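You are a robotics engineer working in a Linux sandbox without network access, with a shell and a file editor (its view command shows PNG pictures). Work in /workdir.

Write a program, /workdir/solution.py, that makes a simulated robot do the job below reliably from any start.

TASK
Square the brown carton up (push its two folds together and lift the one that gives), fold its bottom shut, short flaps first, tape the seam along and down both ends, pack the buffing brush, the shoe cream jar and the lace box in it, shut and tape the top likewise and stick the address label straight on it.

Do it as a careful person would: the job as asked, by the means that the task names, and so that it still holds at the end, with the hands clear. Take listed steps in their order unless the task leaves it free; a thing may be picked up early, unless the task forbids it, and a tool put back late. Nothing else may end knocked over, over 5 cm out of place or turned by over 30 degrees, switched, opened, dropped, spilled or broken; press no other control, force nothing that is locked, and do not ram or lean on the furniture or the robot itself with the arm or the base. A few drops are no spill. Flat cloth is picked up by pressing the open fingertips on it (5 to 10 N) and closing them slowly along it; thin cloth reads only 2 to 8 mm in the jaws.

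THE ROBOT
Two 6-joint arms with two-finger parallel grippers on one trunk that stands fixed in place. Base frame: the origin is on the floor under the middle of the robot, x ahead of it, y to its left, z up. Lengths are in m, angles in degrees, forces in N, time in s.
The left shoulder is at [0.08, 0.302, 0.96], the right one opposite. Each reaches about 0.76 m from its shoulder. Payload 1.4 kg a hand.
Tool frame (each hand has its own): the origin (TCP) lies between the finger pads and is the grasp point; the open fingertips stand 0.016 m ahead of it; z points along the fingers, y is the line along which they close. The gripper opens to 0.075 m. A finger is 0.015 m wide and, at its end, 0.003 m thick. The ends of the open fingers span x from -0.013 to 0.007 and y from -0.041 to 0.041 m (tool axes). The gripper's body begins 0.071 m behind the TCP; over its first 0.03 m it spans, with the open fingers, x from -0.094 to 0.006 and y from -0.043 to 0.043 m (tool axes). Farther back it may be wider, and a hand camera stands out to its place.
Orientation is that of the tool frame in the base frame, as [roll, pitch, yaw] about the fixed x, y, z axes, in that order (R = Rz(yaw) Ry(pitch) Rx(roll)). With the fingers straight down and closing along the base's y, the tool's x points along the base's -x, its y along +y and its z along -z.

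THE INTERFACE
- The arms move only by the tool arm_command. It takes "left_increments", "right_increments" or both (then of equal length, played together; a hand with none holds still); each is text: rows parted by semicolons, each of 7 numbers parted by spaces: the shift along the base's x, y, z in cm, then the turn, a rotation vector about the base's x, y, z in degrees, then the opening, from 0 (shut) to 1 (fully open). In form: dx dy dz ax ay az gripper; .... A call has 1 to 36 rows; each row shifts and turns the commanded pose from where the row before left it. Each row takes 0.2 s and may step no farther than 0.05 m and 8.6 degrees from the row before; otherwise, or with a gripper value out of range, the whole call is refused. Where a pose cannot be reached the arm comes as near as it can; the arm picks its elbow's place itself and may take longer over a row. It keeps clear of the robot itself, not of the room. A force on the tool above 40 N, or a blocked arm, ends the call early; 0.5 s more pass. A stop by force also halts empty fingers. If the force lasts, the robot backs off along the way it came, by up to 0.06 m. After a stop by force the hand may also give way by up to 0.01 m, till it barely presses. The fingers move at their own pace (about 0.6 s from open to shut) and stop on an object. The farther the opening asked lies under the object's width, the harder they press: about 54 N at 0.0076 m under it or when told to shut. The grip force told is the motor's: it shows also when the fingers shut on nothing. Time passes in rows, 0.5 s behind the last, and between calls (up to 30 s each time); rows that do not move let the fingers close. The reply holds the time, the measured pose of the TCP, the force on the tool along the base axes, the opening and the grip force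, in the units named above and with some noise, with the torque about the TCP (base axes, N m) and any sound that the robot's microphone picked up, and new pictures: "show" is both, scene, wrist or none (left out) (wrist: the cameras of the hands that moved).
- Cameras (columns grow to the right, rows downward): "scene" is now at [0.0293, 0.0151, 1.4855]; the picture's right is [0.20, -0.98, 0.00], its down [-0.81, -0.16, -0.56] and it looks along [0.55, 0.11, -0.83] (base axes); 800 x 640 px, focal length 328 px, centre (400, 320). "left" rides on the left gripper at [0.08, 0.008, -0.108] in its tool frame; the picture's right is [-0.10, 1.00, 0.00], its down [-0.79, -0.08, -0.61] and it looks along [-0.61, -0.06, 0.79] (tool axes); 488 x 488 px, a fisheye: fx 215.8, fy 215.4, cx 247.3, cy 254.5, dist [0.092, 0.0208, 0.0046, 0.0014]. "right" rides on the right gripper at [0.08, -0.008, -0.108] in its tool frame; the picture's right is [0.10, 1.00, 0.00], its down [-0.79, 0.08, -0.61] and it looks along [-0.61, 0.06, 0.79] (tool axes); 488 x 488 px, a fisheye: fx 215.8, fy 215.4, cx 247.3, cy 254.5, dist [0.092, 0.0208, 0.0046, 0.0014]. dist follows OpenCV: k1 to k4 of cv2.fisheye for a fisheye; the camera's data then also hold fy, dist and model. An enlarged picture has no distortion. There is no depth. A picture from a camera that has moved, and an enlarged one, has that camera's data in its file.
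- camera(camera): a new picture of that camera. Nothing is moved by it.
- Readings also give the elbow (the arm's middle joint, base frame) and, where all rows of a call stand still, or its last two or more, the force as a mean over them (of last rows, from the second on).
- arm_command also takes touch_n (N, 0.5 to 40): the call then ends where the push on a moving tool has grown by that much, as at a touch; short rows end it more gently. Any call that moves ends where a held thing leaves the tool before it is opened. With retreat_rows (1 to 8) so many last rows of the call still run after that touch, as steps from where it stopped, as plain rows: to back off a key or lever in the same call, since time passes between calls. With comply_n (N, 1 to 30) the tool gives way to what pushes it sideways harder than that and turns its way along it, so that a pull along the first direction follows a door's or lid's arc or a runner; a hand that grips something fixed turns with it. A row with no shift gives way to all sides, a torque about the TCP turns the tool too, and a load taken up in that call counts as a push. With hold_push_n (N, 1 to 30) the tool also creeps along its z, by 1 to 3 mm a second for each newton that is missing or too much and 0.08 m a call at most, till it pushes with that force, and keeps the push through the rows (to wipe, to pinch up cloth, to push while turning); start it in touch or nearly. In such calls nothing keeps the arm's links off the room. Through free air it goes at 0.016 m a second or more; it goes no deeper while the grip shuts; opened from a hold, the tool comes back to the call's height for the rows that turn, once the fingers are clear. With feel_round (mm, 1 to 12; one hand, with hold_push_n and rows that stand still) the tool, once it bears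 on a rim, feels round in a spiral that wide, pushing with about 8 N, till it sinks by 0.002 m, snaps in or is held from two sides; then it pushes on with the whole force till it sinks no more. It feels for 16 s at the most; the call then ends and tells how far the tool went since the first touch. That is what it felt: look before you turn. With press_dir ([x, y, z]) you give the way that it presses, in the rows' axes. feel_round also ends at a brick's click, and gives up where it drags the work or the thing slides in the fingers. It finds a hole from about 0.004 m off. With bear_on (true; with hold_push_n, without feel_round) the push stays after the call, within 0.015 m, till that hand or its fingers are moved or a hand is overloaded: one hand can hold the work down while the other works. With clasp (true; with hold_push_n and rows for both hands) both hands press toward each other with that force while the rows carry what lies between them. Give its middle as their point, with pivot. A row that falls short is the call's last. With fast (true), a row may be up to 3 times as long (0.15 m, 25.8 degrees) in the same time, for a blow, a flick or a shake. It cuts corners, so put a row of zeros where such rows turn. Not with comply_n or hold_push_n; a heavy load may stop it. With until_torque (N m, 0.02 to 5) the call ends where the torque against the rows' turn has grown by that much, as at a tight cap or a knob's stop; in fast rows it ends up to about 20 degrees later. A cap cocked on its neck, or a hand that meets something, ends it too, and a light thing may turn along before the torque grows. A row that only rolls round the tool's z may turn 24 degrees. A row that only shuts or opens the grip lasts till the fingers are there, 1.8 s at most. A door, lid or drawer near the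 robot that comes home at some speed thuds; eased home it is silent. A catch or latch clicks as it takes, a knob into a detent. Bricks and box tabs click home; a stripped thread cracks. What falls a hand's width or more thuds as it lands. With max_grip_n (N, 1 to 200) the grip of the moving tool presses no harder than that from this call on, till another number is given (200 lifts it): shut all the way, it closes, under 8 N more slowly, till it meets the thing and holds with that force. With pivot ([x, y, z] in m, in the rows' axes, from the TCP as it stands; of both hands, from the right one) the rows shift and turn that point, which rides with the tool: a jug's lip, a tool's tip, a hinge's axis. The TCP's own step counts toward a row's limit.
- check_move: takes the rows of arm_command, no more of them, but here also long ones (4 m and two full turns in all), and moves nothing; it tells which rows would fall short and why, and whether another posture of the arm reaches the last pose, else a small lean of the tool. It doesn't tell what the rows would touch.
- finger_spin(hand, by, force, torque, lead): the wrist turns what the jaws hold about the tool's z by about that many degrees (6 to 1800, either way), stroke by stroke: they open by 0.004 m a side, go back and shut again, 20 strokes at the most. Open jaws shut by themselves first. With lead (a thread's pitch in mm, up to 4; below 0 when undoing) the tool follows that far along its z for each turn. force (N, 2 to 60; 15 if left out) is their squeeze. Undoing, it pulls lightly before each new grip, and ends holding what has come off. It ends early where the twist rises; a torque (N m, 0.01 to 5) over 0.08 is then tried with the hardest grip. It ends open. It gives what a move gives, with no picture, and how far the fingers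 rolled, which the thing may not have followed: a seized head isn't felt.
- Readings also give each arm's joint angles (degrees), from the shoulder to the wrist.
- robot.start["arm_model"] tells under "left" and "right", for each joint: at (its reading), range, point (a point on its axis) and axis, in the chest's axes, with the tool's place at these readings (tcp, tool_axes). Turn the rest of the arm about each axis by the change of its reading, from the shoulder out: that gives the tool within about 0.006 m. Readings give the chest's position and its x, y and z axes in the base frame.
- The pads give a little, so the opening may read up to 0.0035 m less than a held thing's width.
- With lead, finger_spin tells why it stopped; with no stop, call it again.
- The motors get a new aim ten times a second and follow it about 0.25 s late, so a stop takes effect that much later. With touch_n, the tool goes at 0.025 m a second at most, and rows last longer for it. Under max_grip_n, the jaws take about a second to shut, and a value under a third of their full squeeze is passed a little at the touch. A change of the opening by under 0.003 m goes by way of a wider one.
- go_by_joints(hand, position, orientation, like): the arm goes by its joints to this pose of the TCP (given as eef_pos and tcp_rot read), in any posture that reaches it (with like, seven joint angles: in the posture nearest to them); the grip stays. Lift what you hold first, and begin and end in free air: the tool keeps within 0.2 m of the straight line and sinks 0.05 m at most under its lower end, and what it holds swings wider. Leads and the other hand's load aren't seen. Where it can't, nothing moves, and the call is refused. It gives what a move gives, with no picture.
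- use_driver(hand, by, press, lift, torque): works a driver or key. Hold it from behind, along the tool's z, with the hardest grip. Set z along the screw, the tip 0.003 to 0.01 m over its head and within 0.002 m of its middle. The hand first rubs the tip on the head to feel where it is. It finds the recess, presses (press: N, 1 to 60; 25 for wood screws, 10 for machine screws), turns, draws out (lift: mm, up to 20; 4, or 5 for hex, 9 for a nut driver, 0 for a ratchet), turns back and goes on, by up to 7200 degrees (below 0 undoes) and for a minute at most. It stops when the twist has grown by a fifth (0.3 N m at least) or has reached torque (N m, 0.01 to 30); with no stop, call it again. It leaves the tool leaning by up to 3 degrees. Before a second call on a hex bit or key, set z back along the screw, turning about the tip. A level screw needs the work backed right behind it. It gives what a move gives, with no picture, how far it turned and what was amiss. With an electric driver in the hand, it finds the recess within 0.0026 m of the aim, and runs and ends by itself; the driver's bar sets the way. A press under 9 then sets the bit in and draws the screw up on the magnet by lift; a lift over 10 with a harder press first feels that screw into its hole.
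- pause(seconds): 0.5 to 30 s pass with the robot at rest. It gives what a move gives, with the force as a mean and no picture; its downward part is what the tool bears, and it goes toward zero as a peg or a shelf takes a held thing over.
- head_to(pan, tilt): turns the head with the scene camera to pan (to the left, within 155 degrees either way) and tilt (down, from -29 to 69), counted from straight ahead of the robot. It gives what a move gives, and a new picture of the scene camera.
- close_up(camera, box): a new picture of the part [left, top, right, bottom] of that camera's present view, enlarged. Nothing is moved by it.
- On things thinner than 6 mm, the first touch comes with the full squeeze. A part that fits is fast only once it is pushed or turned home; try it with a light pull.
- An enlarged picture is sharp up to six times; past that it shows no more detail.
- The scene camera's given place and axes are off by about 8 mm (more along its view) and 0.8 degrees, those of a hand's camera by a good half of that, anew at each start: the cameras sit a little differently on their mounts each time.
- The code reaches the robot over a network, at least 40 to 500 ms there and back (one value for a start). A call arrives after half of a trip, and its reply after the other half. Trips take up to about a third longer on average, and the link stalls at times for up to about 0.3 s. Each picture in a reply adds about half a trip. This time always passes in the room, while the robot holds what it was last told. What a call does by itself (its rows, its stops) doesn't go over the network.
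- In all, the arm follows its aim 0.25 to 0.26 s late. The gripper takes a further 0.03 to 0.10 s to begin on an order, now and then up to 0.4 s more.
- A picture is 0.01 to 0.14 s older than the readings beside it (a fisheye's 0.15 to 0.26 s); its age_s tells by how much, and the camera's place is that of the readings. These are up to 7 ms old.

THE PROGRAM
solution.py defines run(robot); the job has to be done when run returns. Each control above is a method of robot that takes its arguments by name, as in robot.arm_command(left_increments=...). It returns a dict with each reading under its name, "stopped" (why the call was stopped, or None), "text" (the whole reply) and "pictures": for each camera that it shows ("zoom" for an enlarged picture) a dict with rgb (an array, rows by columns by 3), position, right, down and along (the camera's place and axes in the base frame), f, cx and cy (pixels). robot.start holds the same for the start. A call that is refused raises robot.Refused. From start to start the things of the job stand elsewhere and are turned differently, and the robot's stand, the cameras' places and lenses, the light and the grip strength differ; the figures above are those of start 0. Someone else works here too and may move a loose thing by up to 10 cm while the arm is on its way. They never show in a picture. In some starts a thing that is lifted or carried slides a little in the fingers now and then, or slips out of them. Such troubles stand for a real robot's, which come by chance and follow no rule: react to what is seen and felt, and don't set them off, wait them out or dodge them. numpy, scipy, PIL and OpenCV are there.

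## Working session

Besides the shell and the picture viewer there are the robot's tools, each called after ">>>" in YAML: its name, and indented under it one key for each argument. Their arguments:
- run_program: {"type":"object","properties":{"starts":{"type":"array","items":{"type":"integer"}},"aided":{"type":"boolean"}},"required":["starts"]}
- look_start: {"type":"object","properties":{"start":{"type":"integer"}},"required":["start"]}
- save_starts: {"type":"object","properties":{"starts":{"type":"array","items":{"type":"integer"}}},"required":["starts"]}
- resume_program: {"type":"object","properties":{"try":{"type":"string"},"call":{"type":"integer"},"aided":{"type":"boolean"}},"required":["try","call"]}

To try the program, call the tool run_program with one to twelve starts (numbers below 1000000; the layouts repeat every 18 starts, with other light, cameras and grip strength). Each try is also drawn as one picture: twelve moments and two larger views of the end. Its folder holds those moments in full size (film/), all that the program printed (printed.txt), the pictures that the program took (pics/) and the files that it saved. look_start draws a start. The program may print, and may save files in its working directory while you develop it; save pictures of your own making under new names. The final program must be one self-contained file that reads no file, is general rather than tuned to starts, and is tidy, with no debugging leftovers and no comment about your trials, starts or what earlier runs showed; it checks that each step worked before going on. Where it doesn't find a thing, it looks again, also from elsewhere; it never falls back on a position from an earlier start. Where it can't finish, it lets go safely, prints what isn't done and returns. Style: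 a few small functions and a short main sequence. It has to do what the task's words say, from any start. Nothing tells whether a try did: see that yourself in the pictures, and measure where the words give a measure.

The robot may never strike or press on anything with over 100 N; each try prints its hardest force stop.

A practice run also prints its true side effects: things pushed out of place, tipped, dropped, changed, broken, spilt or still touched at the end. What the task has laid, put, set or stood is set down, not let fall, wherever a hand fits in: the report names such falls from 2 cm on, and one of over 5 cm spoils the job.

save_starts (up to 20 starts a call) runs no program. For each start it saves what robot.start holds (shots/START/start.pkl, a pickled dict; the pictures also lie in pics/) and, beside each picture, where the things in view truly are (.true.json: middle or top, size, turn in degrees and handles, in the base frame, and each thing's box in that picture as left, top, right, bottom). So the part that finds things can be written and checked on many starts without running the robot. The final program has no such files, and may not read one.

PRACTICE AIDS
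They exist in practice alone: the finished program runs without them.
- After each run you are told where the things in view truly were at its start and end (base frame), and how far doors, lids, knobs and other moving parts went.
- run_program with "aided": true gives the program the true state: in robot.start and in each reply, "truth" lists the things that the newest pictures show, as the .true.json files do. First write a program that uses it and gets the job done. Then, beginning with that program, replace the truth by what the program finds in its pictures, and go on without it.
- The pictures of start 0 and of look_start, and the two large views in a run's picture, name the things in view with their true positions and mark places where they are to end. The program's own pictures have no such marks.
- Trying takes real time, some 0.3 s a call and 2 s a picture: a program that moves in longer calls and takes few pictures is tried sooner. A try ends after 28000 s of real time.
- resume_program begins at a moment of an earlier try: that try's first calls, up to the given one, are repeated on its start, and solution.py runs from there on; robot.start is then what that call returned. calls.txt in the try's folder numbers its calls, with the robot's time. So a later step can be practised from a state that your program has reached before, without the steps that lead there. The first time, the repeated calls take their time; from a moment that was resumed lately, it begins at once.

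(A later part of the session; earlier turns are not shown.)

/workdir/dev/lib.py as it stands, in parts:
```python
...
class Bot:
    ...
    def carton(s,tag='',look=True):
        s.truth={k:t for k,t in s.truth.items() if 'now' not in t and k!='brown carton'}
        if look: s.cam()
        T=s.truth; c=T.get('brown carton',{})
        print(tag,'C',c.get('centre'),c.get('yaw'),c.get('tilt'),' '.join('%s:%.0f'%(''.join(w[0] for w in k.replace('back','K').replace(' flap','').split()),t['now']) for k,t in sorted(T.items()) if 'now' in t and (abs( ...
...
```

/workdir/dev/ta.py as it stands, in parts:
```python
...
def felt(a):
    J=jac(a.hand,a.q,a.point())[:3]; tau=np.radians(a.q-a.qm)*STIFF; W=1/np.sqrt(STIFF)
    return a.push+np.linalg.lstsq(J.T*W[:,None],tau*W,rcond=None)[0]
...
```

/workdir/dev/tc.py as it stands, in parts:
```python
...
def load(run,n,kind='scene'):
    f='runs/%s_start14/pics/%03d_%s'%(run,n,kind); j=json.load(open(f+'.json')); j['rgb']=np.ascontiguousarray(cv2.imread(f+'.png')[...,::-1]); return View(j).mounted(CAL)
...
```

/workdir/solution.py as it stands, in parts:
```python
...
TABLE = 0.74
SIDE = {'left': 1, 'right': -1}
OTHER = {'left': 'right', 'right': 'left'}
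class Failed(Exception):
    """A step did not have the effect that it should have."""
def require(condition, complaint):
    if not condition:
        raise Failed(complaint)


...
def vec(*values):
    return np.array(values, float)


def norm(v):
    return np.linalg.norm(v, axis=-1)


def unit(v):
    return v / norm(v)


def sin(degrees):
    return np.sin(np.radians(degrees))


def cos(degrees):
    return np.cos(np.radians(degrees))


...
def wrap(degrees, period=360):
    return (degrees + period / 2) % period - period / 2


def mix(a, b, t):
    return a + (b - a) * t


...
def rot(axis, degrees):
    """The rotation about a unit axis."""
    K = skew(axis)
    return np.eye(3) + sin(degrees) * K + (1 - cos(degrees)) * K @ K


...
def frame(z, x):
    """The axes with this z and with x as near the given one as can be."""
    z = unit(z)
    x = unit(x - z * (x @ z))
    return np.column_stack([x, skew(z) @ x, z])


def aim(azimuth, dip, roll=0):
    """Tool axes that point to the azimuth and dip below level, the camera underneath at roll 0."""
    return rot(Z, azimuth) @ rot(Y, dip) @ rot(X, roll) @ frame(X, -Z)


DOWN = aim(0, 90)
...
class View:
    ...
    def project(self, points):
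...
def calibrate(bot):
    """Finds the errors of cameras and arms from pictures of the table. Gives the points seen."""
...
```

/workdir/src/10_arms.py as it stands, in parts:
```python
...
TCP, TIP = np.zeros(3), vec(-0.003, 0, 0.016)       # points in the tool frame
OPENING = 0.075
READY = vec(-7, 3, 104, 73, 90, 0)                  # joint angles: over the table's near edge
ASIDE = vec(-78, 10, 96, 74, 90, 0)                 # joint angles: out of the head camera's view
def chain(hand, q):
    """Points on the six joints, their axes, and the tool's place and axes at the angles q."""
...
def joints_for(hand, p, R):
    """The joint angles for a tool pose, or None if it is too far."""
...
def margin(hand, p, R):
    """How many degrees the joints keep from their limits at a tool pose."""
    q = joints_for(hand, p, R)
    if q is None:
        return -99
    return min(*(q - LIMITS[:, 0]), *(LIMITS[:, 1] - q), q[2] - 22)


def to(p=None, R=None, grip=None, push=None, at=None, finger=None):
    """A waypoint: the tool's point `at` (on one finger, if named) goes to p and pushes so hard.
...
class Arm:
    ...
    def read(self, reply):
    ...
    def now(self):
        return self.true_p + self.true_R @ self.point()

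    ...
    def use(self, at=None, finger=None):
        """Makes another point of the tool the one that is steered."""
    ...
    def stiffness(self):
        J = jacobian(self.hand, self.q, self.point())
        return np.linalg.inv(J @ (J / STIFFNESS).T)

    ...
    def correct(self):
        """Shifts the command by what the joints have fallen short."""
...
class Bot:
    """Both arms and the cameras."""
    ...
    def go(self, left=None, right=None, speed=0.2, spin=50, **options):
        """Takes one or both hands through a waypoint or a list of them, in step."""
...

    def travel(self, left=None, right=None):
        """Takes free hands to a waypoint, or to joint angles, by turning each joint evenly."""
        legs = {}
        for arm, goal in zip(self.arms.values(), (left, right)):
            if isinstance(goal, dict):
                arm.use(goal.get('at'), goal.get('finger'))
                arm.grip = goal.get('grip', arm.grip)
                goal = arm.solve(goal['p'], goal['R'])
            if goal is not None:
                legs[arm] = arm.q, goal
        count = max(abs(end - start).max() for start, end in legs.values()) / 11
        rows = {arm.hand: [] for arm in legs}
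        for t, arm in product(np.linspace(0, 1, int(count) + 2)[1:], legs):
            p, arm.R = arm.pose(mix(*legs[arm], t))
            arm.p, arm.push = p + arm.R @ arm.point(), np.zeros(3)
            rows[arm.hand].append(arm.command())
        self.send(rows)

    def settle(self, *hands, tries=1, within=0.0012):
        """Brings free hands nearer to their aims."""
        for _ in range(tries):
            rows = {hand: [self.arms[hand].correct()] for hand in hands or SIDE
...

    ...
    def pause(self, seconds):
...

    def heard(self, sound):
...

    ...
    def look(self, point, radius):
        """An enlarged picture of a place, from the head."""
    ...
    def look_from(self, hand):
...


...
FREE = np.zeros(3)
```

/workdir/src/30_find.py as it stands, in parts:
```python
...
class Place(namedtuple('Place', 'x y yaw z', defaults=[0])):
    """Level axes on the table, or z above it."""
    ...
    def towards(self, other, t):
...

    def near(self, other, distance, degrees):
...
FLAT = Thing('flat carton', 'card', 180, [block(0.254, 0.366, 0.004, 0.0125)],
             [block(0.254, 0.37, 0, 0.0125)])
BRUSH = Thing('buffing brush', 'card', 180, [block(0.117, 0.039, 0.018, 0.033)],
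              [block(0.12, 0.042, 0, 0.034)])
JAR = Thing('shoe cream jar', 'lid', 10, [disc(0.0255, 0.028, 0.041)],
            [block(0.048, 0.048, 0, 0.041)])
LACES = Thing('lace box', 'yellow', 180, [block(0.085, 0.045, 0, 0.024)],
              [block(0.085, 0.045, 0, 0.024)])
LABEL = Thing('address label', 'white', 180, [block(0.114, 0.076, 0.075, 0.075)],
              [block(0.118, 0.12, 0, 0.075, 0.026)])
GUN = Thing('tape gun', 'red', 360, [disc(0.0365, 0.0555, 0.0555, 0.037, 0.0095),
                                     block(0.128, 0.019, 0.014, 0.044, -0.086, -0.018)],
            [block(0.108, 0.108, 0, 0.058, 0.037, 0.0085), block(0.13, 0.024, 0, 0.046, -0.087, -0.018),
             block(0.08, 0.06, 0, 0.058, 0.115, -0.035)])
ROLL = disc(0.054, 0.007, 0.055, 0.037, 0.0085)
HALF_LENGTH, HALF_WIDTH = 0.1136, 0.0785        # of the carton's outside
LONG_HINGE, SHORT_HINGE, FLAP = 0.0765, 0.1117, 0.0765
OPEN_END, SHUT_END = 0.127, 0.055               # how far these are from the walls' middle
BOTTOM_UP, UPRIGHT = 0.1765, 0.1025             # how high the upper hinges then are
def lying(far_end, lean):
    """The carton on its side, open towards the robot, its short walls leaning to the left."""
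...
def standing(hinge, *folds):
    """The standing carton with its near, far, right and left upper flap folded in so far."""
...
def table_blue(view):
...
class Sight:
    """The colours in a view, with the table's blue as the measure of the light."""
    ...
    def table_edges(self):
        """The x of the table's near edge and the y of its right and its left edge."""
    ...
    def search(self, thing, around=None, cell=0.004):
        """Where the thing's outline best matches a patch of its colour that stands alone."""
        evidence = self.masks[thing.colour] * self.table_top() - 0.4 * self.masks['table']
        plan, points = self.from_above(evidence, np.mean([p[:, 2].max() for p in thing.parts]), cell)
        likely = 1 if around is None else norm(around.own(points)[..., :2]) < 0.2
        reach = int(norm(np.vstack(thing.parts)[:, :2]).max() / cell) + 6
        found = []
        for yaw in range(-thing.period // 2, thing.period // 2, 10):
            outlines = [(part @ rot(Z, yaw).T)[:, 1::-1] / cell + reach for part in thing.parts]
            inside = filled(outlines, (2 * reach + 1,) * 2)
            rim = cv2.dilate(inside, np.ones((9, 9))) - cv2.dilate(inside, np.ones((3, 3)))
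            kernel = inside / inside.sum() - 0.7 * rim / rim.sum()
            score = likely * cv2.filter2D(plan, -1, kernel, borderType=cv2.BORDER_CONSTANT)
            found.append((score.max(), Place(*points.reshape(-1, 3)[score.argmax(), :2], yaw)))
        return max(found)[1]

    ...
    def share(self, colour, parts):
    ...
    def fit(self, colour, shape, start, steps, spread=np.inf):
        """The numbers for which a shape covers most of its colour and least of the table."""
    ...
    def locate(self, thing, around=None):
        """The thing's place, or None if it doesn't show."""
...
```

View /workdir/v/a.png

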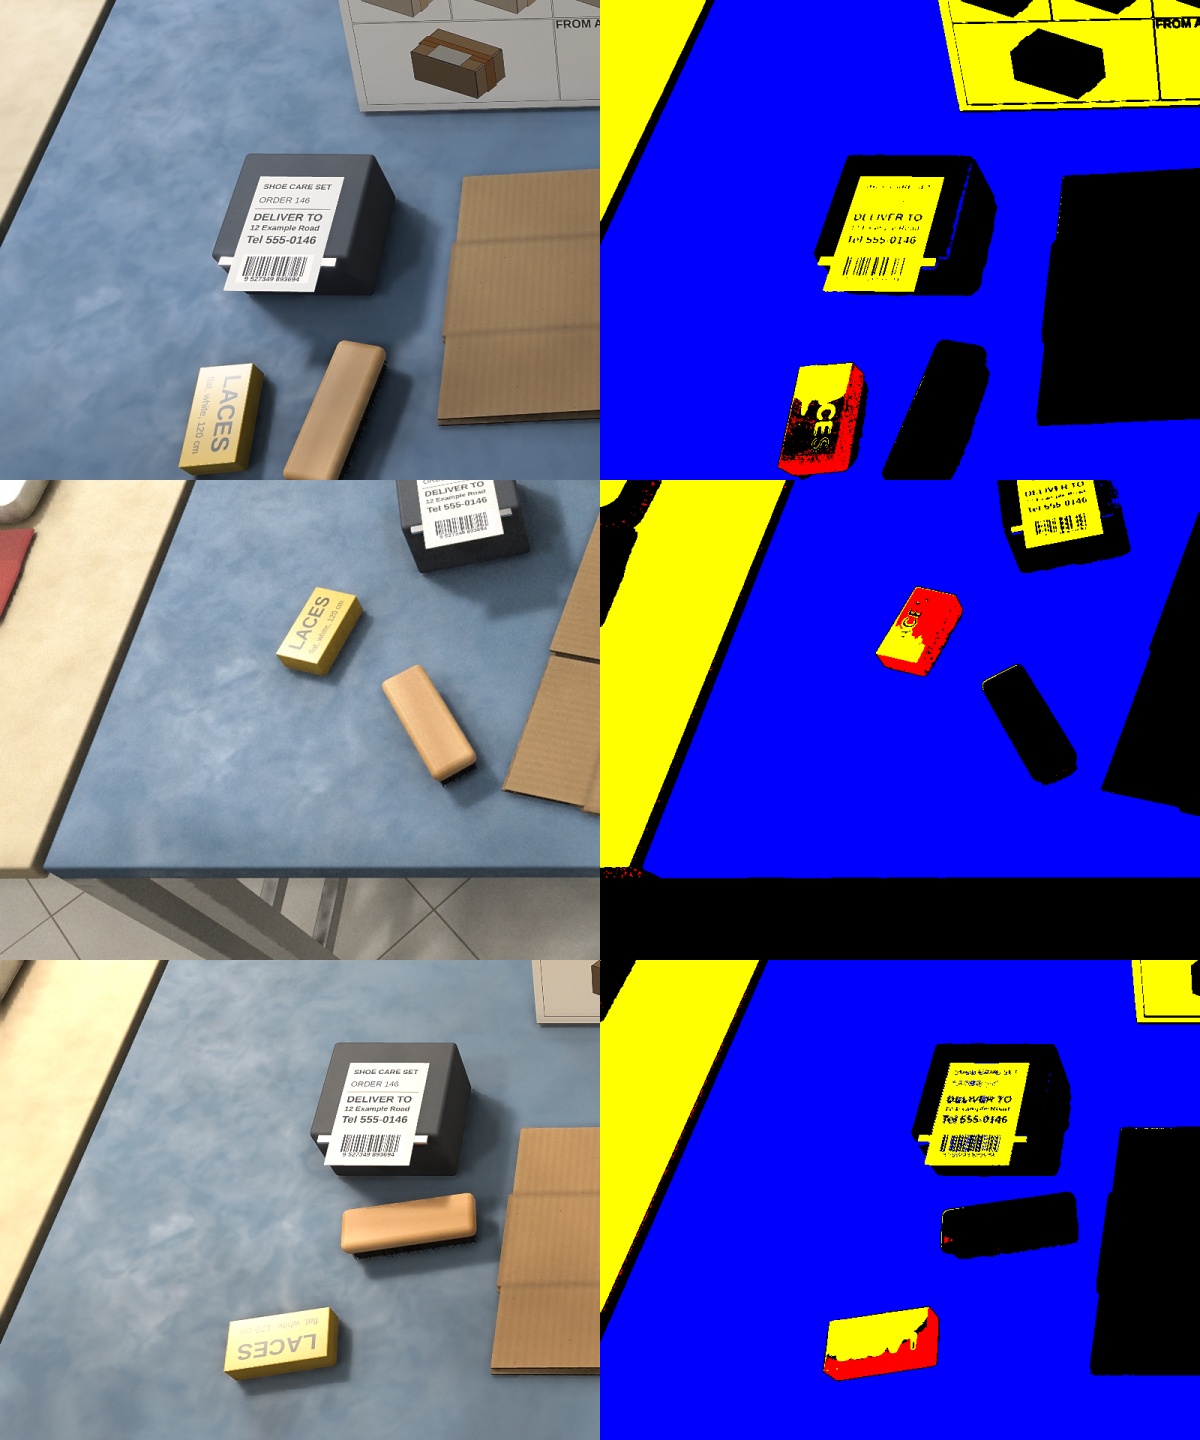

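```bash
cd /workdir; sed -i 's/yellow=(hue > 42) \& (hue < 70) \& (sat > 0.25)/yellow=(hue > 39) \& (hue < 70) \& (sat > 0.2)/; s/self.table_top() - 0.4 \* self.masks/self.table_top() - 0.8 * self.masks/' src/30_find.py
cat > src/40_job.py <<'E'


# ---------------------------------------------------------------- the state of the job

def hand_balls(hand, p, R, grip):
    """Rows of x, y, z and radius that together fill a hand and its forearm."""
    half = grip * OPENING / 2
    balls = [(x, s * (half + y), z, r) for s in (1, -1) for x, y, z, r in (
        (-0.003, 0.002, 0.01, 0.006), (-0.03, 0.008, -0.025, 0.012),
        (-0.075, 0.016, -0.058, 0.014), (-0.006, 0.016, -0.058, 0.014))]
    balls += [(x, y, -0.086, 0.017) for x in (-0.08, -0.044, -0.008) for y in (-0.028, 0.028)]
    balls += [(-0.044, 0, -0.125, 0.035), (-0.044, 0, -0.166, 0.045), (0.08, 0, -0.108, 0.02)]
    balls = np.array(balls)
    balls[:, :3] = p + balls[:, :3] @ R.T
    elbow, wrist = chain(hand, joints_for(hand, p, R))[0][2:4]
    return np.vstack([balls, (*wrist, 0.045), (*mix(wrist, elbow, 0.3), 0.04)])


def distance(points, place, blocks):
    """How far each point is from blocks that stand at a place; below zero inside of them."""
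    own = place.own(points)
    beyond = np.array([np.maximum(b.min(0) - own, own - b.max(0)) for b in blocks])
    return (norm(np.maximum(beyond, 0)) + np.minimum(beyond.max(-1), 0)).min(0)


class Job:
    """The robot, and what it knows of the table and the things on it."""

    def __init__(self, robot):
        self.bot = Bot(robot)
        self.blue = None
        self.front = self.right_edge = self.left_edge = None
        self.places, self.held = {}, {}
        self.gun_home = self.gun_stand = self.flat_spot = self.turning_spot = None
        self.carton = None          # at the height of its upper hinges, if it stands
        self.turns = 0              # how many quarter turns it has been tipped
        self.folds = [0, 0, 0, 0]

    def sight(self, point, radius):
        return Sight(self.bot.look(point, radius), self.blue)

    def whole_table(self):
        """A sight of all the table, with the free hands out of the way."""
        free = [hand for hand in SIDE if hand not in self.held]
        for posture in (READY, ASIDE):
            self.bot.travel(**{hand: posture for hand in free})
        sight = self.sight(vec(0.45, 0, TABLE), 0.62)
        self.bot.travel(**{hand: READY for hand in free})
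        return sight

    def find(self, thing):
        """Looks for a thing where it was, then all over the table, and then from the hands."""
        last = self.places.get(thing)
        place = last and self.sight(last.at(), 0.25).locate(thing, last)
        place = place or self.whole_table().locate(thing)
        for hand in SIDE:
            if not place and hand not in self.held:
                place = Sight(self.bot.look_from(hand)).locate(thing)
        require(place, f'the {thing.name} is not to be found')
        self.places[thing] = place
        return place

    def carton_parts(self, x):
        if self.turns % 2:
            parts = standing(self.carton.z, *x[3:])
        else:
            parts = lying(SHUT_END if self.turns else OPEN_END, x[3])
        return [Place(*x[:3]).placed(part) for part in parts]

    def see_carton(self):
        """Finds the squared carton, and keeps how far it leans or its flaps are folded."""
        angles = vec(*self.folds) if self.turns % 2 else vec(0)
        steps = (0.012, 0.012, 4, *(4 * (angles < 60)))
        spread = (np.inf,) * 3 + ((6,) * 4 if self.turns % 2 else (40,))
        for radius in (0.2, 0.32):
            sight = self.sight(self.carton._replace(z=0.09).at(), radius)
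            x = sight.fit('carton', self.carton_parts, (*self.carton[:3], *angles), steps, spread)
            parts = self.carton_parts(x)
            if sight.share('carton', parts) > 0.35 and sight.share('table', parts) < 0.04:
                self.carton = Place(*x[:3], self.carton.z)
                return sight, x[3:]
        raise Failed('the carton does not look as it should')

    def ease(self, hand, waypoints, but=None):
        """The least room at the waypoints: for the joints in degrees, for the hand in 2 mm."""
        least = 30
        for w in waypoints:
            p = w['p'] - w['R'] @ w.get('at', TCP)
            least = min(least, margin(hand, p, w['R']))
            if least > 0:
                balls = hand_balls(hand, p, w['R'], w.get('grip', 1))
                gaps = [distance(balls[:, :3], place, thing.bulk) - balls[:, 3]
                        for thing, place in self.places.items() if thing is not but]
                gaps.append(balls[:, 2] - balls[:, 3] - TABLE + 0.015)
                least = min(least, max(500 * np.min(gaps), 0.1))
        return least


def survey(job):
    """Calibrates, finds all things and plans where to work."""
    bot = job.bot
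    points = calibrate(bot)
    job.blue = table_blue(bot.overview)
    flat = job.sight(vec(0.45, 0, TABLE), 0.45).locate(FLAT)
    require(flat, 'the flat carton is not to be found')
    own = flat.own(points) - Z * FLAT.bulk[0][:, 2].max()
    on_flat = (abs(own) < (0.12, 0.18, 0.025)).all(1)
    if on_flat.sum() > 10:
        rise = -np.median(own[on_flat, 2])
        correct(bot, dict(scene=np.r_[bot.overview.axes[2] * rise, 0, 0, 0],
                          **{hand: np.r_[np.zeros(14), rise] for hand in SIDE}))
    sight = job.sight(vec(0.45, 0, TABLE), 0.62)
    job.front, job.right_edge, job.left_edge = sight.table_edges()
    for thing in (FLAT, GUN, JAR, BRUSH, LACES, LABEL):
        job.places[thing] = sight.locate(thing)
        job.find(thing)
    x = max(0.40, job.front + 0.10)
    job.gun_home = job.places[GUN]
    job.gun_stand = Place(0.495, max(job.right_edge + 0.075, -0.48), -105)
    job.flat_spot = Place(x, max(job.gun_stand.y + 0.385, min(job.places[LABEL].y - 0.3, -0.05)), 0)
    job.turning_spot = Place(x, -0.035, 0)
    bot.travel(READY, READY)


# ---------------------------------------------------------------- picking and placing

# The tool's place and axes in the thing's axes, the thing's width there, its weight and the squeeze.
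Grasp = namedtuple('Grasp', 'hand p R width weight squeeze')


def holding(grasp, place, up=0, grip=None):
    return to(place.placed(grasp.p) + Z * up, place.axes @ grasp.R, grip, at=TCP)


def opened(grasp, room=0.026):
    return min((grasp.width + room) / OPENING, 1)


def easiest(job, thing, grasps, *places):
    """The grasp that leaves most room at these places, and how much."""
    rated = [(job.ease(g.hand, [holding(g, place, up, opened(g)) for place in places
                                for up in (0, 0.08)], but=thing), g) for g in grasps]
    return max(rated, key=lambda pair: pair[0])[::-1]


def look_down(job, hand, thing):
    """Finds a thing with the camera of the hand that hovers over it, or else from the head."""
    job.bot.settle(hand)
    job.bot.pause(0.5)
    place = Sight(job.bot.look_from(hand)).locate(thing, job.places[thing])
    job.places[thing] = place or job.find(thing)
    return job.places[thing]


def pick(job, thing, grasps, *goals):
    """Takes a thing up from the table, by a grasp that also suits the places where it is to go."""
    bot = job.bot
    for _ in range(4):
        expected = job.places[thing]
        grasp, ease = easiest(job, thing, grasps, expected, *goals)
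        require(ease > 0, f'the {thing.name} is out of reach')
        hand, arm = grasp.hand, bot.arms[grasp.hand]
        bot.travel(**{hand: holding(grasp, expected, 0.11, opened(grasp))})
        bot.move(hand, holding(grasp, expected, 0.06))
        place = look_down(job, hand, thing)
        place = place._replace(yaw=expected.yaw + wrap(place.yaw - expected.yaw, thing.period))
        if place.near(expected, 0.015, 10) and norm(arm.now() - place.placed(grasp.p)) < 0.09:
            break
        bot.move(hand, to(arm.p + Z * 0.05 * (arm.p[2] < 0.9)))
    else:
        raise Failed(f'the {thing.name} does not stay where it is')
    bot.move(hand, holding(grasp, place, 0.045), holding(grasp, place), speed=0.08)
    bot.settle(hand)
    bot.move(hand, to(grip=0), max_grip_n=grasp.squeeze)
    bot.pause(0.6)
    require(abs(arm.gap - grasp.width) < 0.006, f'the {thing.name} is not between the fingers')
    job.held[hand] = thing, grasp, job.places.pop(thing)._replace(yaw=place.yaw)
    arm.load = grasp.weight, grasp.R.T @ (vec(0.02 * (thing is GUN), 0, 0.025) - grasp.p)
    bot.move(hand, holding(grasp, place, 0.09), speed=0.1)
    check_hold(job, hand)
    return grasp


def check_hold(job, hand):
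    thing, grasp, _ = job.held[hand]
    require(job.bot.arms[hand].gap > grasp.width / 2, f'the {thing.name} has slipped out')


def release(job, hand, room):
    grasp = job.held.pop(hand)[1]
    job.bot.arms[hand].load = None
    job.bot.move(hand, to(grip=opened(grasp, room), push=FREE), max_grip_n=200)


def put(job, hand, place):
    """Sets the held thing down on the table."""
    bot, (thing, grasp, _) = job.bot, job.held[hand]
    bot.move(hand, holding(grasp, place, 0.09), holding(grasp, place, 0.02))
    bot.settle(hand)
    check_hold(job, hand)
    bot.arms[hand].load = None
    bot.move(hand, holding(grasp, place, -0.002), speed=0.04)
    job.places[thing] = place
    release(job, hand, 0.026)
    bot.move(hand, holding(grasp, place, 0.1), speed=0.12)


def shift(job, thing, grasps, goal):
    put(job, pick(job, thing, grasps, goal).hand, goal)


def gun_grasp(way, tilt):
    """On the gun's handle, with the hand's camera towards the roll (-1) or away from it (1)."""
    return Grasp('right', vec(-0.047, -0.018, 0.027), frame(vec(sin(tilt), 0, -cos(tilt)), X * way),
                 0.022, 3.5, 200)


CARRYING, TAPING = gun_grasp(1, 15), gun_grasp(-1, 10)


def slanted(hand, pitch, roll=0):
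    """Tool axes that point down and close across the carton, leaning away from its walls."""
    return rot(Y, -roll) @ rot(X, -SIDE[hand] * pitch) @ frame(-Z, Y * SIDE[hand])


# Where the hand lets go in the carton, how it leans, and where and how wide it holds the thing.
Berth = namedtuple('Berth', 'hand x y pitch roll along height width')
BERTHS = {BRUSH: Berth('left', 0.043, 0, 0, 22, 0, 0.021, 0.042),
          JAR: Berth('right', -0.008, 0.022, 12, 0, 0, 0.024, 0.05),
          LACES: Berth('left', -0.008, -0.035, 20, 0, 0.023, 0.021, 0.045)}


def grasps_of(thing):
    b = BERTHS[thing]
    return [Grasp(b.hand, rot(Z, turn) @ vec(0, b.along, b.height),
                  rot(Z, turn) @ slanted(b.hand, b.pitch), b.width, 0.7, 20)
            for turn in (range(0, 360, 15) if thing is JAR else (90, 270))]


def room_for(job, thing, place):
    """How far a thing at that place is from the work, the table's edges and the other things."""
    outline = place.placed(thing.bulk[0])
    x, y = outline[:, :2].T
    gaps = [abs(y) - 0.3, distance(outline, job.gun_stand, GUN.bulk) - 0.01]
    if place != job.places[thing]:
        gaps += [x - job.front - 0.01, y - job.right_edge - 0.01, job.left_edge - 0.01 - y]
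        gaps += [distance(outline, at, other.bulk) - 0.01 for other, at in job.places.items()
                 if other is not thing]
    return np.min(gaps)


def make_room(job, thing):
    """Moves a thing to a free spot if it lies where the carton or the gun will need to be."""
    here = job.places[thing]
    if room_for(job, thing, here) >= 0:
        return
    turns = (0,) if thing is JAR else (-60, -30, 0, 30, 60, 90)
    spots = [Place(x, y * SIDE[BERTHS[thing].hand], here.yaw + turn) for x, y, turn in product(
        np.arange(0.25, 0.6, 0.015), np.arange(0.33, 0.64, 0.015), turns)]
    rated = sorted((min(room_for(job, thing, spot), 0.025) - 0.05 * norm(spot.at() - here.at()),
                    spot) for spot in spots)
    for _, spot in rated[::-1]:
        if room_for(job, thing, spot) < -0.008:
            continue
        if easiest(job, thing, grasps_of(thing), here, spot)[1] > 3:
            return shift(job, thing, grasps_of(thing), spot)


def move_gun(job, goal):
    shift(job, GUN, [CARRYING], goal)
    job.bot.travel(right=READY)
    require(job.find(GUN).near(goal, 0.02, 10), 'the tape gun is not where it was put')


def pack(job, thing):
    """Lays a thing on the floor of the upright carton."""
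    bot, b = job.bot, BERTHS[thing]
    hand, arm = b.hand, bot.arms[b.hand]
    pick(job, thing, grasps_of(thing))
    bot.move(hand, to(arm.p + Z * 0.06))
    job.see_carton()

    def at(x, y, z, pitch, roll):
        return to(job.carton._replace(z=z).at(x, y), job.carton.axes @ slanted(hand, pitch, roll))

    floor = 0.0077 + b.height + 0.004 * (b.roll > 0)
    way = [at(-0.01, 0, 0.225, b.pitch + 18, 22),
           at(0.4 * b.x, 0.5 * b.y, 0.16, b.pitch + 6, 10 + 0.3 * b.roll),
           at(0.8 * b.x, b.y, 0.11, b.pitch, 0.7 * b.roll),
           at(b.x, b.y, floor + 0.02, b.pitch, b.roll)]
    beside = to(vec(0.36, 0.24 * SIDE[hand], 0.97), way[0]['R'])
    bot.move(hand, beside, way[0])
    bot.settle(hand)
    check_hold(job, hand)
    bot.move(hand, *way[1:], speed=0.08)
    bot.settle(hand)
    bot.move(hand, at(b.x, b.y, floor - 0.003, b.pitch, b.roll), speed=0.04)
    require(arm.lag()[2] > -0.015, f'the {thing.name} does not get down to the floor')
    release(job, hand, 0.008)
    bot.move(hand, *way[::-1], beside, speed=0.1)
    bot.travel(**{hand: READY})
E
cat > src/50_carton.py <<'E'


# ---------------------------------------------------------------- squaring up and turning over

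def see_flat(job):
    """The flat carton's place, with its printed panel on the right."""
    flat = job.find(FLAT)
    view = job.sight(flat.at(), 0.25).view
    band = np.array(list(product(np.linspace(-0.012, 0.012, 7), np.linspace(0.06, 0.16, 40), [0.012])))
    pixels = [np.int32(np.clip(view.project(flat.placed(band * (1, side, 1))), 0, vec(*view.size) - 1))
              for side in (-1, 1)]
    right, left = (np.subtract(*np.percentile(view.rgb[v, u, 0], (60, 10))) for u, v in map(np.transpose, pixels))
    return flat._replace(yaw=wrap(flat.yaw + 180 * (left > right)))


def drag_flat(job):
    """Brings the flat carton to its spot, in strokes of both hands."""
    bot, goal = job.bot, job.flat_spot
    for _ in range(12):
        flat = see_flat(job)
        if flat.near(goal, 0.012, 4):
            return flat
        turn, move = np.clip(goal.yaw - flat.yaw, -25, 25), goal.at() - flat.at()
        middle = Place(min(flat.x, 0.47), flat.y, -turn / 2, 0.012)

        def pose(hand, t, up, press=0, pull=0):
            start = middle.at(y=0.1 * SIDE[hand])
            path = [flat.at() + move * s + rot(Z, turn * s) @ (start - flat.at()) for s in (0, t, 1)]
            return to(path[1] + Z * up, rot(Z, turn * (t - 0.5)) @ aim(-90 * SIDE[hand], 70), 1,
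                      pull * unit(path[2] - path[0]) - Z * press, at=TIP)

        bot.travel(*(pose(hand, 0, 0.07) for hand in SIDE))
        bot.together(pose, (0, 0.01))
        bot.settle()
        bot.together(pose, (0, 0), (0, 0, 4), (0.1, 0, 4, 1.5), (1, 0, 4, 1.5), (1, 0), speed=0.06,
                     spin=20)
        bot.together(pose, (1, 0.07))
        bot.travel(READY, READY)
    raise Failed('the flat carton cannot be brought to its spot')


def crack(bot, flat):
    """Pushes the two folds together and lifts the right one. Gives the table's height as felt."""
    left, right = bot.left, bot.right
    across, along = flat.axes.T[:2]
    held, lifted = flat.at(-0.01, 0.194), flat.at(-0.01, -0.197)
    bot.travel(to(held + Z * 0.1, flat.axes @ rot(X, -38) @ DOWN, 1, at=TIP, finger=1),
               to(lifted + Z * 0.1, flat.axes @ rot(X, 20) @ DOWN, 1, at=TIP, finger=-1))
    bot.go(to(held + Z * 0.025), to(lifted + Z * 0.02))
    bot.settle()
    bot.go(to(held - Z * 0.005), to(lifted - Z * 0.012), speed=0.04)
    table = right.now()[2]
    bot.go(to(left.now(), push=-Z * 6), to(vec(*lifted[:2], table + 0.0088)), speed=0.05)
    bot.settle('right', tries=3, within=0.0008)
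    bot.go(right=to(right.p + along * 0.045), speed=0.03)
    bot.go(to(left.now(), push=-Z * 6 - along * 18), to(right.now(), push=along * 24))
    span = norm(left.now() - right.now())
    bot.go(right=to(right.now() + Z * 0.045 + along * 0.006), speed=0.03)
    require(span - norm(left.now() - right.now()) > 0.004, 'the carton does not open')
    return table


def swing(bot, along, table):
    """Raises the lifted wall upright, and well beyond so that it stays."""
    left, right, wall = bot.left, bot.right, 0.15
    rise = right.now()[2] - table - 0.0037
    hinge = right.now() + np.sqrt(wall ** 2 - rise ** 2) * along - rise * Z

    def out(angle):
        return sin(angle) * Z - cos(angle) * along

    def arc(angle, inwards, onwards):
        return to(hinge + wall * out(angle), push=onwards * out(angle + 90) - inwards * out(angle))

    bot.go(to(push=-Z * 6 - along * 8), arc(27, 14, 3), speed=0.05)
    bot.go(to(grip=0))
    bot.go(to(push=-Z * 6 - along * 4),
           [arc(40, 8, 3), arc(55, 6, 3), arc(70, 4, 3), arc(80, 3, 3), arc(90, 2, 2)], speed=0.06)
    bot.go(right=to(right.p - Z * 0.024, push=along * 1.5 - Z * 4), speed=0.04)
    bot.go(to(left.now() + along * 0.03 + Z * 0.04, push=FREE), speed=0.08)
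    bot.go(to(left.p + Z * 0.15 + along * 0.08))
    top = right.now()
    beyond = [to(top + wall * (out(angle) - Z) - along * back, push=-Z * 3) for angle, back in (
        (105, 0), (120, 0), (130, 0.025), (145, 0.06), (130, 0.06), (115, 0.06), (100, 0.06))]
    bot.go(right=beyond[:4], speed=0.06)
    bot.go(right=beyond[4:], speed=0.06)
    bot.go(right=to(right.p + Z * 0.06 - along * 0.03, push=FREE), speed=0.06)
    bot.go(right=to(right.p - along * 0.15))


def square_up(job):
    flat = drag_flat(job)
    swing(job.bot, flat.axes[:, 1], crack(job.bot, flat))
    job.bot.travel(READY, READY)
    job.carton = Place(*flat.at(y=0.05)[:2], flat.yaw)
    lean = job.see_carton()[1][0]
    require(abs(lean) < 12, 'the carton does not stay square')
    del job.places[FLAT]


def tip_over(job, turns):
    """Clasps the carton by its ends and tips it away from the robot by a quarter turn."""
    bot = job.bot
    job.see_carton()
    start, shut = job.carton._replace(z=0), turns > 1

    def pose(hand, t, up=0, out=0, clasp=0, down=0, style=None):
        s, place = SIDE[hand], start.towards(job.turning_spot, t)
        dip, inwards = style or styles[hand]
        R = place.axes @ rot(Y, 90 * (turns - 1 + t))
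        height = abs(R[2, 2]) * HALF_WIDTH + max(R[2, 0] * (SHUT_END if shut else OPEN_END),
                                                 -R[2, 0] * OPEN_END)
        z = rot(Z, -s * inwards) @ X
        return to(place.at(z=height + up) + R @ vec(0.01, s * (HALF_LENGTH + out), 0),
                  place.axes @ rot(Y, dip + 90 * t) @ frame(z, np.cross(z, s * Z)), 0.85,
                  -s * clasp * R[:, 1] - Z * down, at=TIP)

    marks = (0, 0, 0.03), (0,), (0.4, 0.018), (0.7, 0.018), (1, 0.018), (1, 0, 0.03)
    styles = {hand: max(product(range(15, 60, 5), (35, 45, 55, 65)), key=lambda style: job.ease(
        hand, [pose(hand, *mark, style=style) for mark in marks])) for hand in SIDE}
    bot.travel(*(pose(hand, 0, 0.08, 0.06) for hand in SIDE))
    bot.together(pose, (0, 0, 0.025))
    bot.settle()
    bot.together(pose, (0,), (0, 0, 0, 10), speed=0.04)
    require(abs(norm(bot.left.now() - bot.right.now()) - 2 * HALF_LENGTH) < 0.025,
            'the hands do not have the carton between them')
    bot.together(pose, *((t, 0.018, 0, 10) for t in np.linspace(0, 1, 10)), speed=0.1, spin=30)
    job.carton = job.turning_spot._replace(z={1: BOTTOM_UP, 2: 0, 3: UPRIGHT}[turns])
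    job.turns, job.folds = turns, [0, 0, 0, 0]
    bot.together(pose, (1, -0.003, 0, 10), (1, -0.003, 0, 10, 2), speed=0.04)
    bot.together(pose, (1,), (1, 0, 0.03), (1, 0.05, 0.07), speed=0.06)
    bot.travel(READY, READY)
    job.see_carton()


def slide(job, goal):
    """Clasps the shut carton by its ends and slides it to the goal."""
    bot = job.bot
    job.see_carton()
    start, goal = job.carton, goal._replace(z=job.carton.z)

    def pose(hand, t, out=0, clasp=0, back=0, style=None):
        s, place = SIDE[hand], start.towards(goal, t)
        inwards, dip = style or styles[hand]
        R = place.axes @ aim(-s * inwards, dip)
        return to(place.at(-0.05, s * (HALF_LENGTH + out), -0.05) - R[:, 2] * back, R, 0,
                  -s * clasp * place.axes[:, 1], at=TIP)

    marks = (0, 0.02, 0, 0.08), (0,), (0.5,), (1,), (1, 0.02, 0, 0.08)
    styles = {hand: max(product((30, 40, 50, 60), repeat=2), key=lambda style: job.ease(
        hand, [pose(hand, *mark, style=style) for mark in marks])) for hand in SIDE}
    bot.together(pose, (0, 0.02, 0, 0.08), (0, 0.02))
    bot.settle()
    bot.together(pose, (0,), (0, 0, 5), speed=0.04)
    bot.together(pose, *((t, 0, 5) for t in np.linspace(0, 1, 5)), speed=0.08, spin=20)
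    job.carton = goal
    bot.together(pose, (1,), (1, 0.02), (1, 0.02, 0, 0.08), speed=0.1)
    bot.travel(READY, READY)
    job.see_carton()
    require(job.carton.near(goal, 0.03, 10), 'the carton has not come along')


# ---------------------------------------------------------------- folding the flaps

TAPING_SPOT = Place(0.45, -0.11, 42)
NEAR, FAR = -1, 1


def on_short_flap(lid, hand, fold, press=0, down=0, off=0, radius=0.052):
    """The hand's shut fingertips on the short flap of its side, which is folded in so far."""
    s = SIDE[hand]
    up, out = vec(0, -s * sin(fold), cos(fold)), vec(0, s * cos(fold), sin(fold))
    dip = np.interp(fold, (0, 60, 120), (35, 55, 72))
    return to(lid.placed(vec(0, s * SHORT_HINGE, -0.004) + up * radius + out * (0.005 + off)),
              lid.axes @ aim(-90 * s, dip), 0, -press * lid.axes @ out - Z * down, at=TIP)


def on_long_flap(lid, flap, fold, radius, along, off=0):
    return lid.placed(X * flap * LONG_HINGE + rot(Y, -flap * fold) @ vec(flap * (0.004 + off), along, radius))


def pinching(lid, hand, flap, fold=0, back=0, grip=None, push=FREE):
    """The hand's fingers either side of a long flap, near the end on that hand's side."""
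    R = lid.axes @ rot(Y, -flap * fold) @ aim(-90 * SIDE[hand], 47)
    p = on_long_flap(lid, flap, fold, 0.058, 0.068 * SIDE[hand], -0.004)
    return to(p - R[:, 2] * back, R, grip, push, at=TCP)


def crease_short_flap(job, hand):
    """Folds a short flap in for the first time, while the other hand backs the carton."""
    job.see_carton()
    bot, lid, s = job.bot, job.carton, SIDE[hand]

    def pose(who, fold, press=0, down=0, off=0):
        if who == hand:
            return on_short_flap(lid, hand, fold, press, down, off)
        return to(lid.at(0, -s * (SHORT_HINGE + 0.004 + off), -0.03), lid.axes @ aim(90 * s, 35), 0,
                  s * press * max(cos(fold), 0) * lid.axes[:, 1], at=TIP)

    bot.together(pose, (0, 0, 0, 0.04), (0, 0, 0, 0.012), spin=70)
    bot.settle()
    bot.together(pose, (0,), (5, 5.5, 2), (15, 5.5, 2), (30, 3, 2.5), (45, 2, 2), (60, 1, 2),
                 (75, 0, 2), (90, 0, 2), (100, 0, 2), speed=0.05)
    require(norm(bot.arms[hand].lag()) < 0.025, f'the {hand} short flap does not fold')
    bot.together(pose, (90,), (70,), (50,), (30, 0, 0, 0.04), speed=0.12)
    job.folds[2 + (s > 0)] = 60


def set_short_flap(job, hand):
    """Bends a short flap deep into the carton and holds it there, so that it then stays level."""
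    job.see_carton()
    bot, lid, helper = job.bot, job.carton, OTHER[hand]
    outwards = SIDE[hand] * lid.axes[:, 1]

    def pose(who, fold, press=0, radius=0.052, off=0):
        if who == hand:
            return on_short_flap(lid, hand, fold, press, 0, off, radius)
        return pinching(lid, helper, NEAR, push=outwards * press * cos(fold) - Z * 2)

    bot.go(**{hand: [pose(hand, 30, off=0.04), pose(hand, 45, off=0.01)],
              helper: [pinching(lid, helper, NEAR, 0, 0.06, 0.45), pinching(lid, helper, NEAR)]},
           spin=70)
    bot.settle()
    bot.move(helper, to(grip=0))
    bot.together(pose, (60, 1), (75, 2), (90, 2), (105, 2), (120, 2), (132, 2, 0.055),
                 (141, 3, 0.057), speed=0.05)
    require(norm(bot.arms[hand].lag()) < 0.025, f'the {hand} short flap does not bend in')
    bot.pause(25)
    bot.together(pose, (130,), (110,), (90,), (60,), (40, 0, 0.052, 0.04), speed=0.12)
    bot.move(helper, to(grip=0.45, push=FREE))
    bot.move(helper, pinching(lid, helper, NEAR, 0, 0.06))
    job.folds[2 + (hand == 'left')] = 85


def take_long_flap(bot, lid, flap, fold=0):
    bot.go([pinching(lid, 'left', flap, fold, 0.06, 0.45), pinching(lid, 'left', flap, fold)], spin=70)
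    bot.settle('left')
    bot.go(to(grip=0))
    require(bot.left.gap > 0.001, 'the long flap is not between the fingers')


def crease_long_flap(job, flap, down):
    """Bends the long flap that the left hand pinches inwards, and lets it go."""
    bot, lid = job.bot, job.carton
    bot.go([pinching(lid, 'left', flap, fold, push=-Z * down) for fold in (0, 15, 30, 42)], spin=20)
    bot.go(pinching(lid, 'left', flap, 21), spin=30)
    bot.go(to(grip=0.4))
    bot.go(pinching(lid, 'left', flap, 21, 0.06), speed=0.1)
    job.folds[flap > 0] = 19
    job.see_carton()


def fold_long_flaps(job):
    """Brings the carton to where it is taped and shuts it; the left hand then keeps it shut."""
    bot, folds = job.bot, (30, 45, 60, 75, 90)
    job.see_carton()
    start, goal = job.carton, TAPING_SPOT._replace(z=job.carton.z)
    bot.go(right=to(vec(0.35, -0.33, 1), aim(20, 60), 0, at=TIP), spin=70)
    take_long_flap(bot, start, NEAR, job.folds[0])
    bot.go([pinching(start.towards(goal, t), 'left', NEAR) for t in (0.33, 0.66, 1)], speed=0.08, spin=20)
    bot.settle('left')
    job.carton = goal
    crease_long_flap(job, NEAR, 7)

    def need(fold):
        return np.interp(fold, (18, 45, 60, 90), (0, 5, 6.3, 8))

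    def pressing(fold, press=0, off=0, back=0):
        lid = job.carton
        return to(on_long_flap(lid, NEAR, fold, 0.058, -0.08 - back, off), lid.axes @ aim(0, 55), 0,
                  lid.axes @ rot(Y, fold) @ X * press, at=TIP)

    def hooking(fold, press=0, off=0, along=0.045):
        lid = job.carton
        return to(on_long_flap(lid, FAR, fold, 0.06, along, off), lid.axes @ aim(-90, 52), 0.44,
                  -lid.axes @ rot(Y, -fold) @ X * press, at=TIP, finger=1)

    take_long_flap(bot, job.carton, FAR, job.folds[1])
    bot.go(right=[pressing(15, 0, 0.04, 0.08), pressing(15, 0, 0.012)], spin=70)
    bot.settle('right')
    bot.go([to(push=-job.carton.axes[:, 0] * 0.7 * need(fold) * cos(fold)) for fold in folds],
           [*(pressing(fold, need(fold)) for fold in folds), pressing(90, 11)], speed=0.05)
    require(job.carton.own(bot.right.now())[2] < 0.02, 'the near long flap does not shut')
    job.folds[0] = 90
    crease_long_flap(job, FAR, 4)
    bot.go([hooking(15, 0, 0.012, 0.15), hooking(15, 0, 0.012)], spin=70)
    bot.settle('left')
    bot.go([hooking(fold, need(fold)) for fold in folds], speed=0.05)
    bot.go(to(at=TIP, push=-Z * 16))
    require(job.carton.own(bot.left.now())[2] < 0.02, 'the far long flap does not shut')
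    bot.go(right=[pressing(90), pressing(90, 0, 0.08), to(vec(0.35, -0.33, 1), DOWN, 1, at=TCP)], spin=70)
    job.folds = [90] * 4
    job.see_carton()


def fold_flaps(job):
    for step, hand in product((crease_short_flap, set_short_flap), SIDE):
        step(job, hand)
    fold_long_flaps(job)
E
cat > src/60_tape.py <<'E'


# ---------------------------------------------------------------- taping

ROLLER, ROLLER_RADIUS = vec(0.1415, -0.0505, 0.032), 0.012
WALL, TOP = HALF_LENGTH + ROLLER_RADIUS, 0.004 + ROLLER_RADIUS      # where the roller's axis runs


class Taper:
    """Steers the roller of the held gun along the seam, from the carton's right end to its left."""

    def __init__(self, job):
        self.job, self.bot, self.arm, self.lid = job, job.bot, job.bot.right, job.carton
        self.arm.use(TAPING.R.T @ (ROLLER - TAPING.p))
        self.steer, self.rips = np.zeros(3), 0

    def pose(self, along, up, slope, push=FREE):
        nose = -vec(0, cos(slope), sin(slope))
        return to(self.lid.at(0, along, up), self.lid.axes @ frame(-X, nose) @ TAPING.R, push=push)

    def see_gun(self):
        """Corrects the roller's place in the hand by a picture of the gun."""
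        arm = self.arm
        p, axes = arm.true_p, arm.true_R @ TAPING.R.T

        def placed(points, x):
            return p + ((points - TAPING.p) @ rot(Y, x[0]).T + (x[1], 0, x[2])) @ axes.T

        sight = self.job.sight(placed(vec(0, 0, 0.03), (0, 0, 0)), 0.17)
        sight.masks['gun'] = np.maximum(sight.masks['red'], sight.masks['tape'])
        x = sight.fit('gun', lambda x: [placed(part, x) for part in (ROLL, GUN.parts[1])],
                      (0, 0, 0), (3, 0.006, 0.006), (8, 0.02, 0.02))
        require(sight.share('gun', [placed(ROLL, x)]) > 0.5, 'the tape gun is not seen in the hand')
        arm.use(arm.true_R.T @ (placed(ROLLER, x) - p))

    def roll(self, along, up, slope, normal, press=0, tries=1):
        """Goes to a place on the seam and presses against the face with that outward normal."""
        normal = self.lid.axes @ normal
        for _ in range(tries):
            self.bot.go(right=self.pose(along, up, slope, self.steer - normal * press), speed=0.04)
            self.rips += self.bot.heard('rip')
            lag = self.arm.lag() - normal * (normal @ self.arm.lag())
            onwards, sideways = np.cross(normal, self.lid.axes[:, 0]), self.lid.axes[:, 0]
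            wanted = self.steer + 0.5 * self.arm.stiffness() @ lag
            self.steer = (onwards * np.clip(wanted @ onwards, 0, 1.5)
                          + sideways * np.clip(wanted @ sideways, -1.5, 1.5))
            if norm(lag) < 0.005:
                break
        check_hold(self.job, 'right')
        require(norm(self.arm.lag()) < 0.03, 'the roller has left its way')

    def land(self, along, up, slope, normal):
        """Sets the roller on a face, and takes the touch as the measure of where it is."""
        self.steer, outwards = np.zeros(3), self.lid.axes @ normal
        for press in (0, 1.5, 2.5, 3.5):
            self.roll(along, up, slope, normal, press)
            sunk = -outwards @ self.arm.lag()
            if press and abs(sunk) > 0.002:
                self.arm.use(self.arm.at - self.arm.true_R.T @ outwards * np.clip(sunk, -0.004, 0.004))

    def run(self, start, end, normal, press):
        """Rolls from one (along, up, slope) to another in short steps."""
        count = int(norm(vec(*end[:2]) - start[:2]) / 0.011) + 1
        for t in np.linspace(0, 1, count + 1)[1:]:
            self.roll(*mix(vec(*start), vec(*end), t), normal, press, tries=2)

    def round_edge(self, *way):
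        self.steer = np.zeros(3)
        self.bot.go(right=[self.pose(*point) for point in way], speed=0.04)
        self.bot.settle('right')


def tape(job):
    """Tapes the seam that the left hand holds shut, and down both ends."""
    bot = job.bot
    pick(job, GUN, [TAPING])
    bot.right.load = 4, bot.right.load[1]
    job.see_carton()
    lid, taper = job.carton, Taper(job)
    bot.go(right=[to(vec(0.42, -0.4, 0.9), rot(Z, -140) @ TAPING.R, at=TCP),
                  to(vec(0.47, -0.3, 1.07), taper.pose(0, 0, 90)['R'])], spin=40)
    taper = Taper(job)
    bot.go(right=[taper.pose(-0.175, 0.03, 88), taper.pose(-0.16, -0.04, 88)])
    bot.settle('right', tries=2)
    taper.see_gun()
    taper.round_edge((-0.142, -0.05, 88))
    taper.land(-WALL, -0.05, 88, -Y)
    taper.run((-WALL, -0.05, 88), (-WALL, -0.007, 88), -Y, 4.5)
    taper.round_edge((-WALL, 0.004, 88), (-0.122, 0.02, 88), (-0.102, 0.021, 88))
    taper.land(-0.102, TOP, 88, Z)
    taper.run((-0.102, TOP, 88), (-0.04, TOP, 88), Z, 6)
    holding_R, spot = lid.axes @ aim(-133, 26), lid.at(0.055, 0.02, 0.004)
    bot.go(to(push=FREE), speed=0.05)
    bot.go([to(bot.left.p + lid.axes @ vec(0, 0.03, 0.02)),
            to(spot + Z * 0.02 - holding_R[:, 2] * 0.06, holding_R, 0, at=TIP)], spin=60)
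    taper.run((-0.04, TOP, 88), (-0.01, TOP, 82), Z, 6)
    taper.run((-0.01, TOP, 82), (0.085, TOP, 36), Z, 6)
    bot.go([to(spot + Z * 0.012), to(spot), to(push=-Z * 14)], speed=0.06)
    taper.run((0.085, TOP, 36), (0.105, TOP, 36), Z, 4.5)
    taper.round_edge((0.108, TOP, 36), (0.12, 0.019, 36), (0.132, 0.004, 36), (0.13, -0.008, 36))
    bot.go(to(push=lid.axes[:, 1] * 2 - Z * 14))
    taper.land(WALL, -0.008, 36, Y)
    taper.run((WALL, -0.008, 36), (WALL, -0.055, 36), Y, 4.5)
    taper.round_edge((WALL, -0.05, 36))
    bot.go([to(push=FREE), to(spot + Z * 0.03 - holding_R[:, 2] * 0.08),
            to(vec(0.42, 0.25, 0.97), aim(-40, 60))], spin=60)
    taper.round_edge((WALL + 0.002, -0.05, 60), (0.14, -0.04, 60), (0.16, -0.02, 60), (0.17, 0, 60),
                     (0.17, 0.06, 62))
    bot.go(right=[taper.pose(0, 0.08, 80), taper.pose(-0.2, 0.08, 88)])
    bot.go(right=to(vec(0.42, -0.4, 0.92), rot(Z, -140) @ TAPING.R, at=TCP), spin=40)
    put(job, 'right', job.gun_stand)
    bot.travel(READY, READY)
    return taper.rips


# ---------------------------------------------------------------- the label

def take_label(job):
    """Pinches the end of the label that stands out of the feeder, and peels it off."""
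    bot, label = job.bot, job.find(LABEL)

    def way(dip):
        R = label.axes @ aim(0, dip, -90)
        return [to(label.at(x, 0, 0.075 + z), R, grip, at=TIP) for x, z, grip in (
            (-0.094, 0.05, 0.4), (-0.074, 0, 0.4), (-0.044, 0, 0.4), (-0.042, 0.012, 0),
            (-0.029, 0.06, 0), (-0.014, 0.1, 0), (-0.084, 0.13, 0))]

    dip = max((38, 42, 46, 50), key=lambda dip: min(job.ease('left', way(dip), but=LABEL), 6))
    over, before, at_end, shut, *off = way(dip)
    bot.travel(over)
    bot.go(before)
    bot.settle('left', tries=2)
    bot.go(at_end, speed=0.05)
    bot.settle('left')
    bot.go(shut, speed=0.02)
    bot.pause(0.6)
    bot.go(off, speed=0.05)
    return dip


def stick_label(job):
    """Lays the label lengthwise on the near half of the top and presses it on."""
    bot = job.bot
    job.see_carton()
    dip, lid = take_label(job), job.carton

    def laying(along, up, grip=0):
        return to(lid.at(-0.039, along, up), lid.axes @ aim(-90, dip, -90), grip, at=TIP)

    def pressing(along, up, press=0):
        return to(lid.at(-0.039, along, 0.004 + up), lid.axes @ aim(35, 50), 0, -Z * press, at=TIP)

    def press(along, stay=False):
        bot.go(right=[pressing(along, 0.025), pressing(along, 0), pressing(along, 0, 6)], speed=0.06)
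        if not stay:
            bot.go(right=[pressing(along, 0), pressing(along, 0.025)], speed=0.06)

    bot.go([to(vec(0.4, 0.12, 0.98), laying(0, 0)['R']), laying(0.044, 0.12)], pressing(-0.12, 0.08))
    bot.settle(tries=2)
    bot.go(laying(0.044, 0.016), speed=0.05)
    bot.settle('left')
    press(-0.04)
    press(-0.005, stay=True)
    bot.go([laying(0.044, 0.016, 0.15), laying(0.074, 0.017, 0.15), laying(0.094, 0.08, 0.15)], speed=0.04)
    bot.go(to(vec(0.4, 0.2, 0.98)), [pressing(-0.005, 0), pressing(-0.005, 0.025)])
    press(0.04)
    bot.go(right=pressing(-0.12, 0.08))
    bot.travel(READY, READY)
E
cat > src/70_main.py <<'E'


# ---------------------------------------------------------------- the whole job

def put_gun_back(job):
    clear = max(job.turning_spot.y, job.gun_home.y + 0.24)
    slide(job, job.turning_spot._replace(y=clear))
    move_gun(job, job.gun_home)


def clear_table(job):
    make_room(job, JAR)
    move_gun(job, job.gun_stand)
    make_room(job, BRUSH)
    make_room(job, LACES)
    job.bot.travel(READY, READY)


STEPS = [('look over the table', survey),
         ('make room', clear_table),
         ('square the carton up', square_up),
         ('stand it bottom up', tip_over, 1),
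         ('fold the bottom shut', fold_flaps),
         ('tape the bottom', tape),
         ('turn it straight', lambda job: slide(job, job.turning_spot)),
         ('lay it on its side', tip_over, 2),
         ('stand it upright', tip_over, 3),
         ('pack the buffing brush', pack, BRUSH),
         ('pack the shoe cream jar', pack, JAR),
         ('pack the lace box', pack, LACES),
         ('fold the top shut', fold_flaps),
         ('tape the top', tape),
         ('stick the label on', stick_label),
         ('put the tape gun back', put_gun_back)]
E
python3 - <<'E'
s=open('/workdir/src/10_arms.py').read()
s=s.replace('''    def travel(self''','''    def together(self, pose, *steps, **options):
        """Takes both hands through the waypoints that pose(hand, *step) gives."""
        self.go(*([pose(hand, *step) for step in steps] for hand in SIDE), **options)

    def travel(self''')
open('/workdir/src/10_arms.py','w').write(s)
E
python3 - <<'E'
exec(open('/workdir/dev/off.py').read())
print(DOWN, frame(-Z,-X)); print(gun_grasp(-1,15).R); print(aim(-90,52)[:,1])
E
grep -n "take_gun(" -r runs/05*_start14/solution.py | grep -v "def \|1,10,4" | head -3 | cut -c1-250; sed -n 1,3p runs/067_start14/calls.txt | cut -c1-200
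```

```text
[[-1.  0.  0.]
 [ 0.  1.  0.]
 [-0.  0. -1.]] [[-1.  0. -0.]
 [ 0.  1. -0.]
 [ 0.  0. -1.]]
[[-0.9659  0.      0.2588]
 [ 0.      1.      0.    ]
 [-0.2588  0.     -0.9659]]
[1. 0. 0.]
1 2.1 s arm_command
2 4.2 s arm_command
3 6.0 s arm_command
```

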